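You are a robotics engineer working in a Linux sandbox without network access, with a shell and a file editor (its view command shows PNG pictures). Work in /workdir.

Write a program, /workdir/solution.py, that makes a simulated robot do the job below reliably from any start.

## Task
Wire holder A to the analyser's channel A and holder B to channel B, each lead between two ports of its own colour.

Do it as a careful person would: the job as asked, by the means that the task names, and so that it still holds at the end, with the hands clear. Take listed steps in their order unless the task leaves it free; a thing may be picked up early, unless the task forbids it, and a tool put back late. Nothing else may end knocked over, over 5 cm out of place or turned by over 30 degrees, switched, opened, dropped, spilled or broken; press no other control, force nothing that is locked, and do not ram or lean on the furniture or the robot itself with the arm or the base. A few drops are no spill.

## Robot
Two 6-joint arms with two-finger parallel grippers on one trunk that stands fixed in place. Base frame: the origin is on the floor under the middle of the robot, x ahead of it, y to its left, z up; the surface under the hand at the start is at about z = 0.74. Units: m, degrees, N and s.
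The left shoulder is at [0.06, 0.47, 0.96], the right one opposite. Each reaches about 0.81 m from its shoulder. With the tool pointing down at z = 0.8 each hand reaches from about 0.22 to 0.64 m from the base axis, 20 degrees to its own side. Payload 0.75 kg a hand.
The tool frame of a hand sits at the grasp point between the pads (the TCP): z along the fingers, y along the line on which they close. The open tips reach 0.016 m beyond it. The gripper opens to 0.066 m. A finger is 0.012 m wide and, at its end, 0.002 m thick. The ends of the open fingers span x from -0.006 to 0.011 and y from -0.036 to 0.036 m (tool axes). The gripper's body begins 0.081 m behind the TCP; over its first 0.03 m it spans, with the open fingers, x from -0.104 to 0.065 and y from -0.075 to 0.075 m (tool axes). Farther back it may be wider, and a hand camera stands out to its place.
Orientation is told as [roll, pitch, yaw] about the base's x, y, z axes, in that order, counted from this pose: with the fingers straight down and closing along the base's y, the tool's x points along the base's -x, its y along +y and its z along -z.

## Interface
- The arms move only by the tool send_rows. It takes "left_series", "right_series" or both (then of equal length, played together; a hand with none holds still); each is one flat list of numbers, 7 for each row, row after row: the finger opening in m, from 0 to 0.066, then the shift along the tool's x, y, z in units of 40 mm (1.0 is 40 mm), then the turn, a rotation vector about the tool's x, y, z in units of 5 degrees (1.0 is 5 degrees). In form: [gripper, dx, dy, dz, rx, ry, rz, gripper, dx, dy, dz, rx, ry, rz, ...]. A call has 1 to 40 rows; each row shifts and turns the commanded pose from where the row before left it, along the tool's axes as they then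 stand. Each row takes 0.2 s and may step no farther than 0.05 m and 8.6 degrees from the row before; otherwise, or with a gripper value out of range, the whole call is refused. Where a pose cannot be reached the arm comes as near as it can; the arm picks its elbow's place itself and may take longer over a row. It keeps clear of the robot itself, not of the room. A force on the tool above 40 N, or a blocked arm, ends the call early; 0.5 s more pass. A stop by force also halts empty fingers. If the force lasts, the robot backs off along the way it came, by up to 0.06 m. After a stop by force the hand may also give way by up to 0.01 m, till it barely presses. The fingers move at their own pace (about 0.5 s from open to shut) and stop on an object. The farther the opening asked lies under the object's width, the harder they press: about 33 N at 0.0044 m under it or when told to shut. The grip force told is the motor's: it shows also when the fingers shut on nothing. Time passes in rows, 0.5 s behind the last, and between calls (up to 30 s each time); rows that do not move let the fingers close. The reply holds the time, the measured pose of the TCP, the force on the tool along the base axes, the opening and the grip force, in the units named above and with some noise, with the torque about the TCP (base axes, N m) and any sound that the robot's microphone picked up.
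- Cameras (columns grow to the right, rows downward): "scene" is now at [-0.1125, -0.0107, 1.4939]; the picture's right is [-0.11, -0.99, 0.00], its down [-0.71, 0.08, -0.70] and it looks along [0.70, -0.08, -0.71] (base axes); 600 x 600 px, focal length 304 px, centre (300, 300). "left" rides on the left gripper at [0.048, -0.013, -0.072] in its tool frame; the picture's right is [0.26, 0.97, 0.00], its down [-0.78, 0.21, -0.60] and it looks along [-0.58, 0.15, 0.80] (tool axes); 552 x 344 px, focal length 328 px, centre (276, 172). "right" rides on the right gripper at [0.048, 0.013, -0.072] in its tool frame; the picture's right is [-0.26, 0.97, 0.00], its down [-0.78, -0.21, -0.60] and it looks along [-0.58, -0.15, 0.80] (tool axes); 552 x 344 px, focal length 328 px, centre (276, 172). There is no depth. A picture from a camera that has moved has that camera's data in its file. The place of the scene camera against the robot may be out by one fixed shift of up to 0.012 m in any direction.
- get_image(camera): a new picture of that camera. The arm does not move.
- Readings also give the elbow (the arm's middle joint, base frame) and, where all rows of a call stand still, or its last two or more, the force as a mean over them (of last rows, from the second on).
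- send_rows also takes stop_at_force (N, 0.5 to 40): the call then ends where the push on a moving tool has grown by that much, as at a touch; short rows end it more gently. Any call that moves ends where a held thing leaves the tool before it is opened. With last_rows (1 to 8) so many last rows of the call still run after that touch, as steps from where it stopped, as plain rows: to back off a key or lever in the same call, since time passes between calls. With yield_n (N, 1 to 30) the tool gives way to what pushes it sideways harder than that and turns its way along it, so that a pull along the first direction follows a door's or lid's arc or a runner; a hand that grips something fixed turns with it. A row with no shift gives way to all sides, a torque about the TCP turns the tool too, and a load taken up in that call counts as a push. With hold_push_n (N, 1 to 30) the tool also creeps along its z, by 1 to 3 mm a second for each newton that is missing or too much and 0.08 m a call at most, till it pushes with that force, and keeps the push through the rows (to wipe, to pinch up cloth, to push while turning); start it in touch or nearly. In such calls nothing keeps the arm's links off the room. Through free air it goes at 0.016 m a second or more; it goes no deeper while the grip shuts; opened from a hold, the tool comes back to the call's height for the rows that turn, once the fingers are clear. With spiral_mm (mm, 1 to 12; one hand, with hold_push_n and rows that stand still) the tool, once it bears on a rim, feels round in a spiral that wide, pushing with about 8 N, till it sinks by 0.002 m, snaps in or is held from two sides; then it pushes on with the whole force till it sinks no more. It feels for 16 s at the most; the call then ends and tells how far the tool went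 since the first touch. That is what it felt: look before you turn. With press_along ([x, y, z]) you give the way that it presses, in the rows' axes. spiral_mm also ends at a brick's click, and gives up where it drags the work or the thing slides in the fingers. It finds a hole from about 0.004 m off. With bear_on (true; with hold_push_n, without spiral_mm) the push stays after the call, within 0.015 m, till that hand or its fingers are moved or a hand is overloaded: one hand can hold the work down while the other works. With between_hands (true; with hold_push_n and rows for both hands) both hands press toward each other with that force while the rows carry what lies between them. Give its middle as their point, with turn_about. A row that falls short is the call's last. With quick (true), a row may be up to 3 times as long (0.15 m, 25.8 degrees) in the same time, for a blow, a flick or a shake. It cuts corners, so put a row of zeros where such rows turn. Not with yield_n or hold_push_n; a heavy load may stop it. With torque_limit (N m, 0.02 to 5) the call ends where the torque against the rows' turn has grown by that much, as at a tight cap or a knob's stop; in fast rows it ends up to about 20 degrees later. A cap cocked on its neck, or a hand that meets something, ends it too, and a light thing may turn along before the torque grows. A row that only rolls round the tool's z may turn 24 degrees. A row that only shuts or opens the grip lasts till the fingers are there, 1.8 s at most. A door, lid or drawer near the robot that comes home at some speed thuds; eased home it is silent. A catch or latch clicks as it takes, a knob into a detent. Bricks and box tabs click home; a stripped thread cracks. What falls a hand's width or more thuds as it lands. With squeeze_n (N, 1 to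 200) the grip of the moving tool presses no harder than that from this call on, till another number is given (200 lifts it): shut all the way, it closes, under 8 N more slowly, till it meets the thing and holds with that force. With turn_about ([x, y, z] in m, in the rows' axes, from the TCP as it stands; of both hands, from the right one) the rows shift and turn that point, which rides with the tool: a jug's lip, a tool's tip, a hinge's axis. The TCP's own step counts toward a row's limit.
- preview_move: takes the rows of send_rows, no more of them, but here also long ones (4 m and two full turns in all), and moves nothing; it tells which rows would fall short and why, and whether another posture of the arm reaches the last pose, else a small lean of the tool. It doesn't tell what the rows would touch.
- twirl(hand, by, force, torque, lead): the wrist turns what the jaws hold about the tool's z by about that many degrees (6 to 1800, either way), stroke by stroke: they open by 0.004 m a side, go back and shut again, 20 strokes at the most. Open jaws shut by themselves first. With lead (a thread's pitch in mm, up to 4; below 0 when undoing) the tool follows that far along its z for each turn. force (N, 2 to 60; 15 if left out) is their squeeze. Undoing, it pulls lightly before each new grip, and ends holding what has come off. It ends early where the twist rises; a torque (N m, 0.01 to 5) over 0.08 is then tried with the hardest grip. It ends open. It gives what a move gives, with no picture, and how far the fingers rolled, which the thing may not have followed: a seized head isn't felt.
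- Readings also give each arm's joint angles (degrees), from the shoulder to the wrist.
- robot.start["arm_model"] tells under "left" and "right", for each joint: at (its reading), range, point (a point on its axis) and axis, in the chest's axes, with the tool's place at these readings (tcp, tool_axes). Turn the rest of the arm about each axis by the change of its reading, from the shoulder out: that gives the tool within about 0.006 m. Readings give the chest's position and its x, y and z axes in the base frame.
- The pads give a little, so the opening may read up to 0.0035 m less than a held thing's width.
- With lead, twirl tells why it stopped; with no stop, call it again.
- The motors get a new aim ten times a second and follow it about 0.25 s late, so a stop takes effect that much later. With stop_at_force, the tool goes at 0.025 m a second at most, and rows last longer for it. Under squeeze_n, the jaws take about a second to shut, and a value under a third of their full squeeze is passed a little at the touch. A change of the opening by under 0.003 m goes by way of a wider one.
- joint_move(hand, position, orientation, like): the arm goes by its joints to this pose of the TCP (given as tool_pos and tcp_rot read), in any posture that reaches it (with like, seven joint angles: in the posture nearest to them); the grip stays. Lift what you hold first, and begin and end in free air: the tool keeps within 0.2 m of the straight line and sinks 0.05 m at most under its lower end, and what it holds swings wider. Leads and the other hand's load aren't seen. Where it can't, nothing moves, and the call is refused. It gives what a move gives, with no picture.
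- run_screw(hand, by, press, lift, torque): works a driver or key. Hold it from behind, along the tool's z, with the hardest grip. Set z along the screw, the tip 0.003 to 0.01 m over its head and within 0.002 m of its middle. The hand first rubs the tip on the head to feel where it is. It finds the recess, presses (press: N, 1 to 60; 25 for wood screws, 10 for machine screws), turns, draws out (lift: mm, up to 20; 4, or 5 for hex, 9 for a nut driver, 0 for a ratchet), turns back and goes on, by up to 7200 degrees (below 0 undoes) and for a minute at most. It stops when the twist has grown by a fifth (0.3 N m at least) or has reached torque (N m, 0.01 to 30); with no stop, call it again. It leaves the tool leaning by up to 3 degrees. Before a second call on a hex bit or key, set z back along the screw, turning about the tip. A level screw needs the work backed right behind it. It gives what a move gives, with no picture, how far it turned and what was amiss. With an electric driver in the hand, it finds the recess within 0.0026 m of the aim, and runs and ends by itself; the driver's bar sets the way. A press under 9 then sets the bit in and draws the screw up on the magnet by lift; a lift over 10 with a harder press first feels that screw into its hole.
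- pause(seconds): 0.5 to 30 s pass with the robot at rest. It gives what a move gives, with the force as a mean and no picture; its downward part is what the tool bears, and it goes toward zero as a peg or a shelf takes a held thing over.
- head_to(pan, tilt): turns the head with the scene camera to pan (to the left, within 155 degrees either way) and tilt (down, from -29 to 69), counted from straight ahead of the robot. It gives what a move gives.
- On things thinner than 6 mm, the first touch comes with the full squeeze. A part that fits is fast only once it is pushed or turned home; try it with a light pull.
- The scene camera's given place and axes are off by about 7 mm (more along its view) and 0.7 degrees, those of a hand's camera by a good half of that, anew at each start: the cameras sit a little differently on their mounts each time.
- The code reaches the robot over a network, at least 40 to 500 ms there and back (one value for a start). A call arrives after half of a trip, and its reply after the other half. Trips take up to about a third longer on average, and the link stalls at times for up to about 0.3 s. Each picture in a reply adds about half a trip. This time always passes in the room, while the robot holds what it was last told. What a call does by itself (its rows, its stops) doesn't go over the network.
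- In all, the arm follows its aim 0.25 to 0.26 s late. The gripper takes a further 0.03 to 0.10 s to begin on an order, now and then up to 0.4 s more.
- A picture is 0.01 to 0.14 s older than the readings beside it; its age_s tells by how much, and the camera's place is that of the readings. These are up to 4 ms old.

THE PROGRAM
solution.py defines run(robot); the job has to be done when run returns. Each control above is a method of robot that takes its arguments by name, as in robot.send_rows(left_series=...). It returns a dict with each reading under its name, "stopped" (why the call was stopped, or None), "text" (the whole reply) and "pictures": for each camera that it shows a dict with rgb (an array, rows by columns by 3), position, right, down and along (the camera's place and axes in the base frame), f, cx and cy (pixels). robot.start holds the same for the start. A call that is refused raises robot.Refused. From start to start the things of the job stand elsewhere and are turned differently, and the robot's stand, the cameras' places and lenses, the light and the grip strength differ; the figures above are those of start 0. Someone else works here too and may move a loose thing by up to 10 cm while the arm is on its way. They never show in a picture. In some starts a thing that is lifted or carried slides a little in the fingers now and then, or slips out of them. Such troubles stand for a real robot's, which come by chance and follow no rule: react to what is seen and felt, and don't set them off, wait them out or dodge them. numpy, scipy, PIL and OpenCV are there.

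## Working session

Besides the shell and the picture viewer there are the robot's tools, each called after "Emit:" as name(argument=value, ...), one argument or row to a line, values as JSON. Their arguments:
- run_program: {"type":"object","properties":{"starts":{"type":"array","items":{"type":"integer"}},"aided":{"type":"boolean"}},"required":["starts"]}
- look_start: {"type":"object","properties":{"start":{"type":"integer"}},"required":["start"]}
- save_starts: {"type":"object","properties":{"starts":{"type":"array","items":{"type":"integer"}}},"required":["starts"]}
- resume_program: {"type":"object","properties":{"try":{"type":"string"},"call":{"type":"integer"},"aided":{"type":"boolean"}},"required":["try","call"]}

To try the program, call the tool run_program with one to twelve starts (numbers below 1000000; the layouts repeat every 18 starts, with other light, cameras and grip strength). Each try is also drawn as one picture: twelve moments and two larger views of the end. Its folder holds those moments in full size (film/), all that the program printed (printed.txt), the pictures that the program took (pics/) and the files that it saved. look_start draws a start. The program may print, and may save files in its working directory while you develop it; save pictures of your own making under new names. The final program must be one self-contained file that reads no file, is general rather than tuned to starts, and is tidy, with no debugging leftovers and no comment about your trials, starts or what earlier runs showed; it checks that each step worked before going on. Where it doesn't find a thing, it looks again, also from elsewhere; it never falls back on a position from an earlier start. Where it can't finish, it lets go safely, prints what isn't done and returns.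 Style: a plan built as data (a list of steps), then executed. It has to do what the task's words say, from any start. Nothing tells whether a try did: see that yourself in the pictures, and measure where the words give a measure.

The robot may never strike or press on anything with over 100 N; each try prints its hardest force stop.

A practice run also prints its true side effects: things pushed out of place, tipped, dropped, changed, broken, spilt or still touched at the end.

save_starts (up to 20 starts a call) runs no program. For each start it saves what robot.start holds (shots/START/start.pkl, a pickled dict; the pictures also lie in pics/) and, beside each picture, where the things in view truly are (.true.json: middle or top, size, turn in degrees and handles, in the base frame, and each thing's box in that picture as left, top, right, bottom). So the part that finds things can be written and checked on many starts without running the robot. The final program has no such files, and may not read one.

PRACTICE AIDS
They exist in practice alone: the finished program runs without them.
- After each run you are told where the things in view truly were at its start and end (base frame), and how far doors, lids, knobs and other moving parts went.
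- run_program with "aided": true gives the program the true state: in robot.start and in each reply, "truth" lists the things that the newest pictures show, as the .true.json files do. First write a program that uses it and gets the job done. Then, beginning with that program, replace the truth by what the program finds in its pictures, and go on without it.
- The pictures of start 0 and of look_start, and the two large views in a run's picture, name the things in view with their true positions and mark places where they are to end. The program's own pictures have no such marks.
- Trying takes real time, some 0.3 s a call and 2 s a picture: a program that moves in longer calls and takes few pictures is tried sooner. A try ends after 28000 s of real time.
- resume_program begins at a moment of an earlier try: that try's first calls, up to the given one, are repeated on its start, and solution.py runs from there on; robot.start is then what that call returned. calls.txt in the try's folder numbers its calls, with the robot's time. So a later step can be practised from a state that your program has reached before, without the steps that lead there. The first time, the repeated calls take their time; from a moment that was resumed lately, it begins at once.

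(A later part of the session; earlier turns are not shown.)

View /tmp/m/labels2.png

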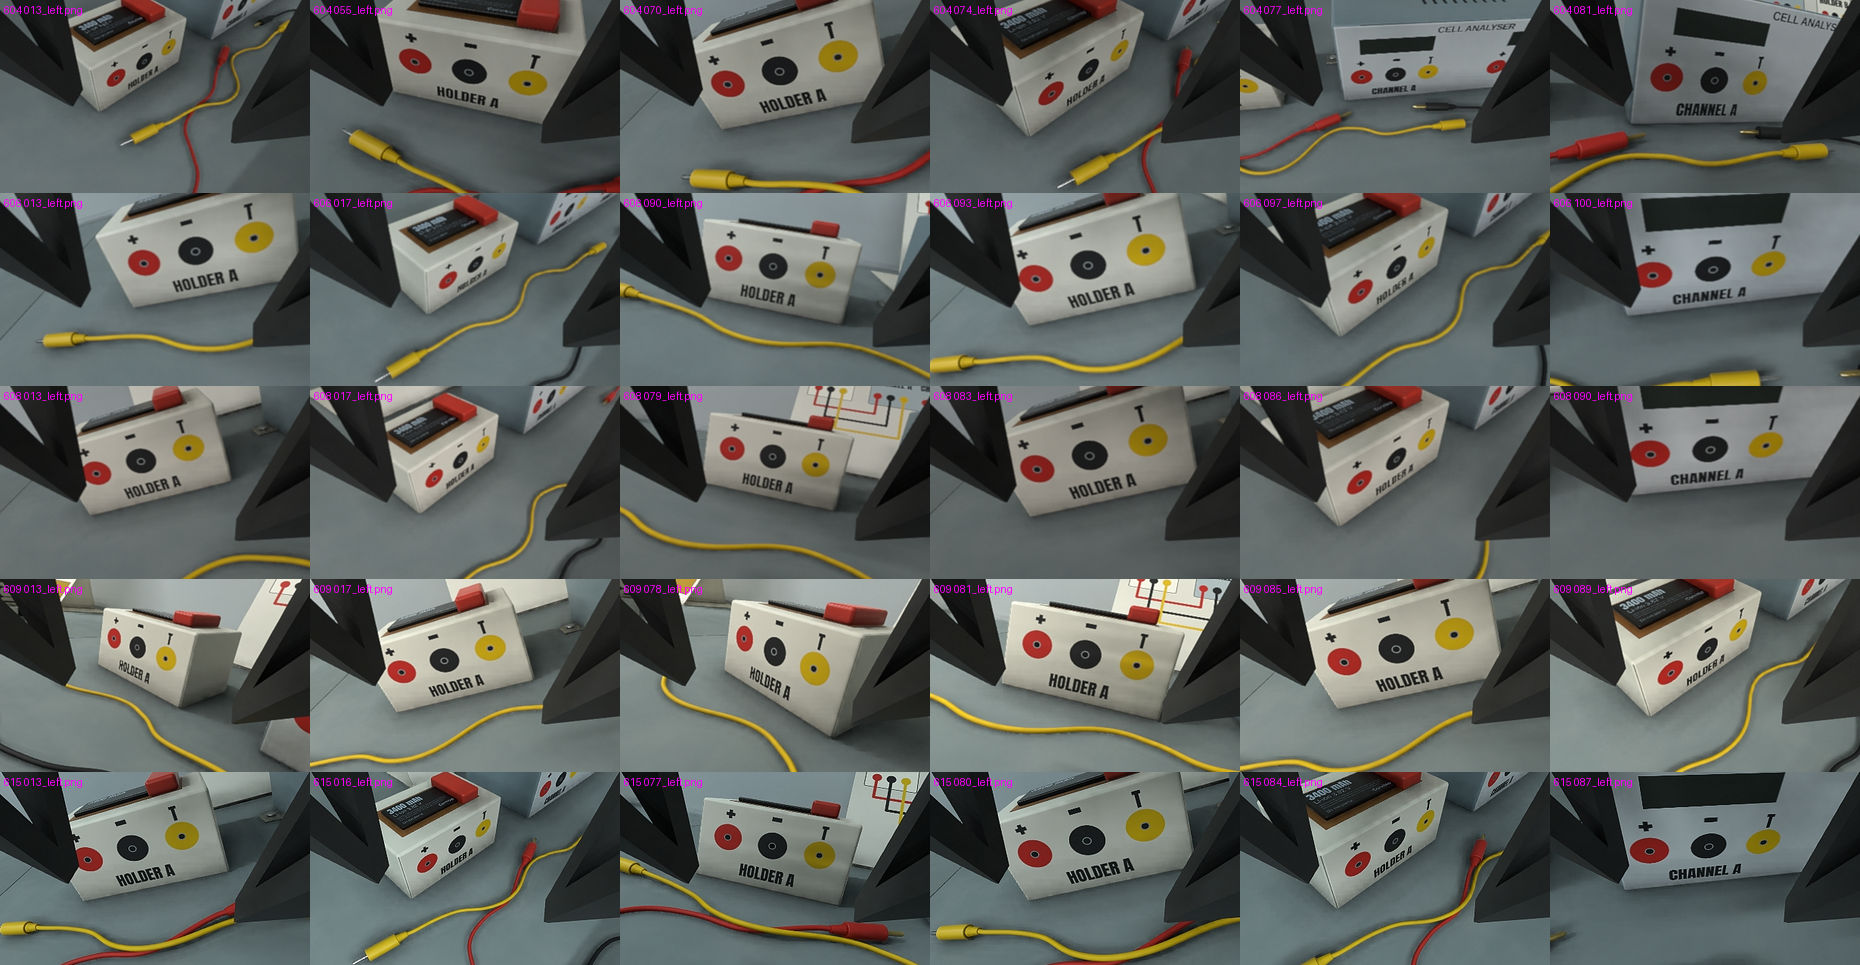

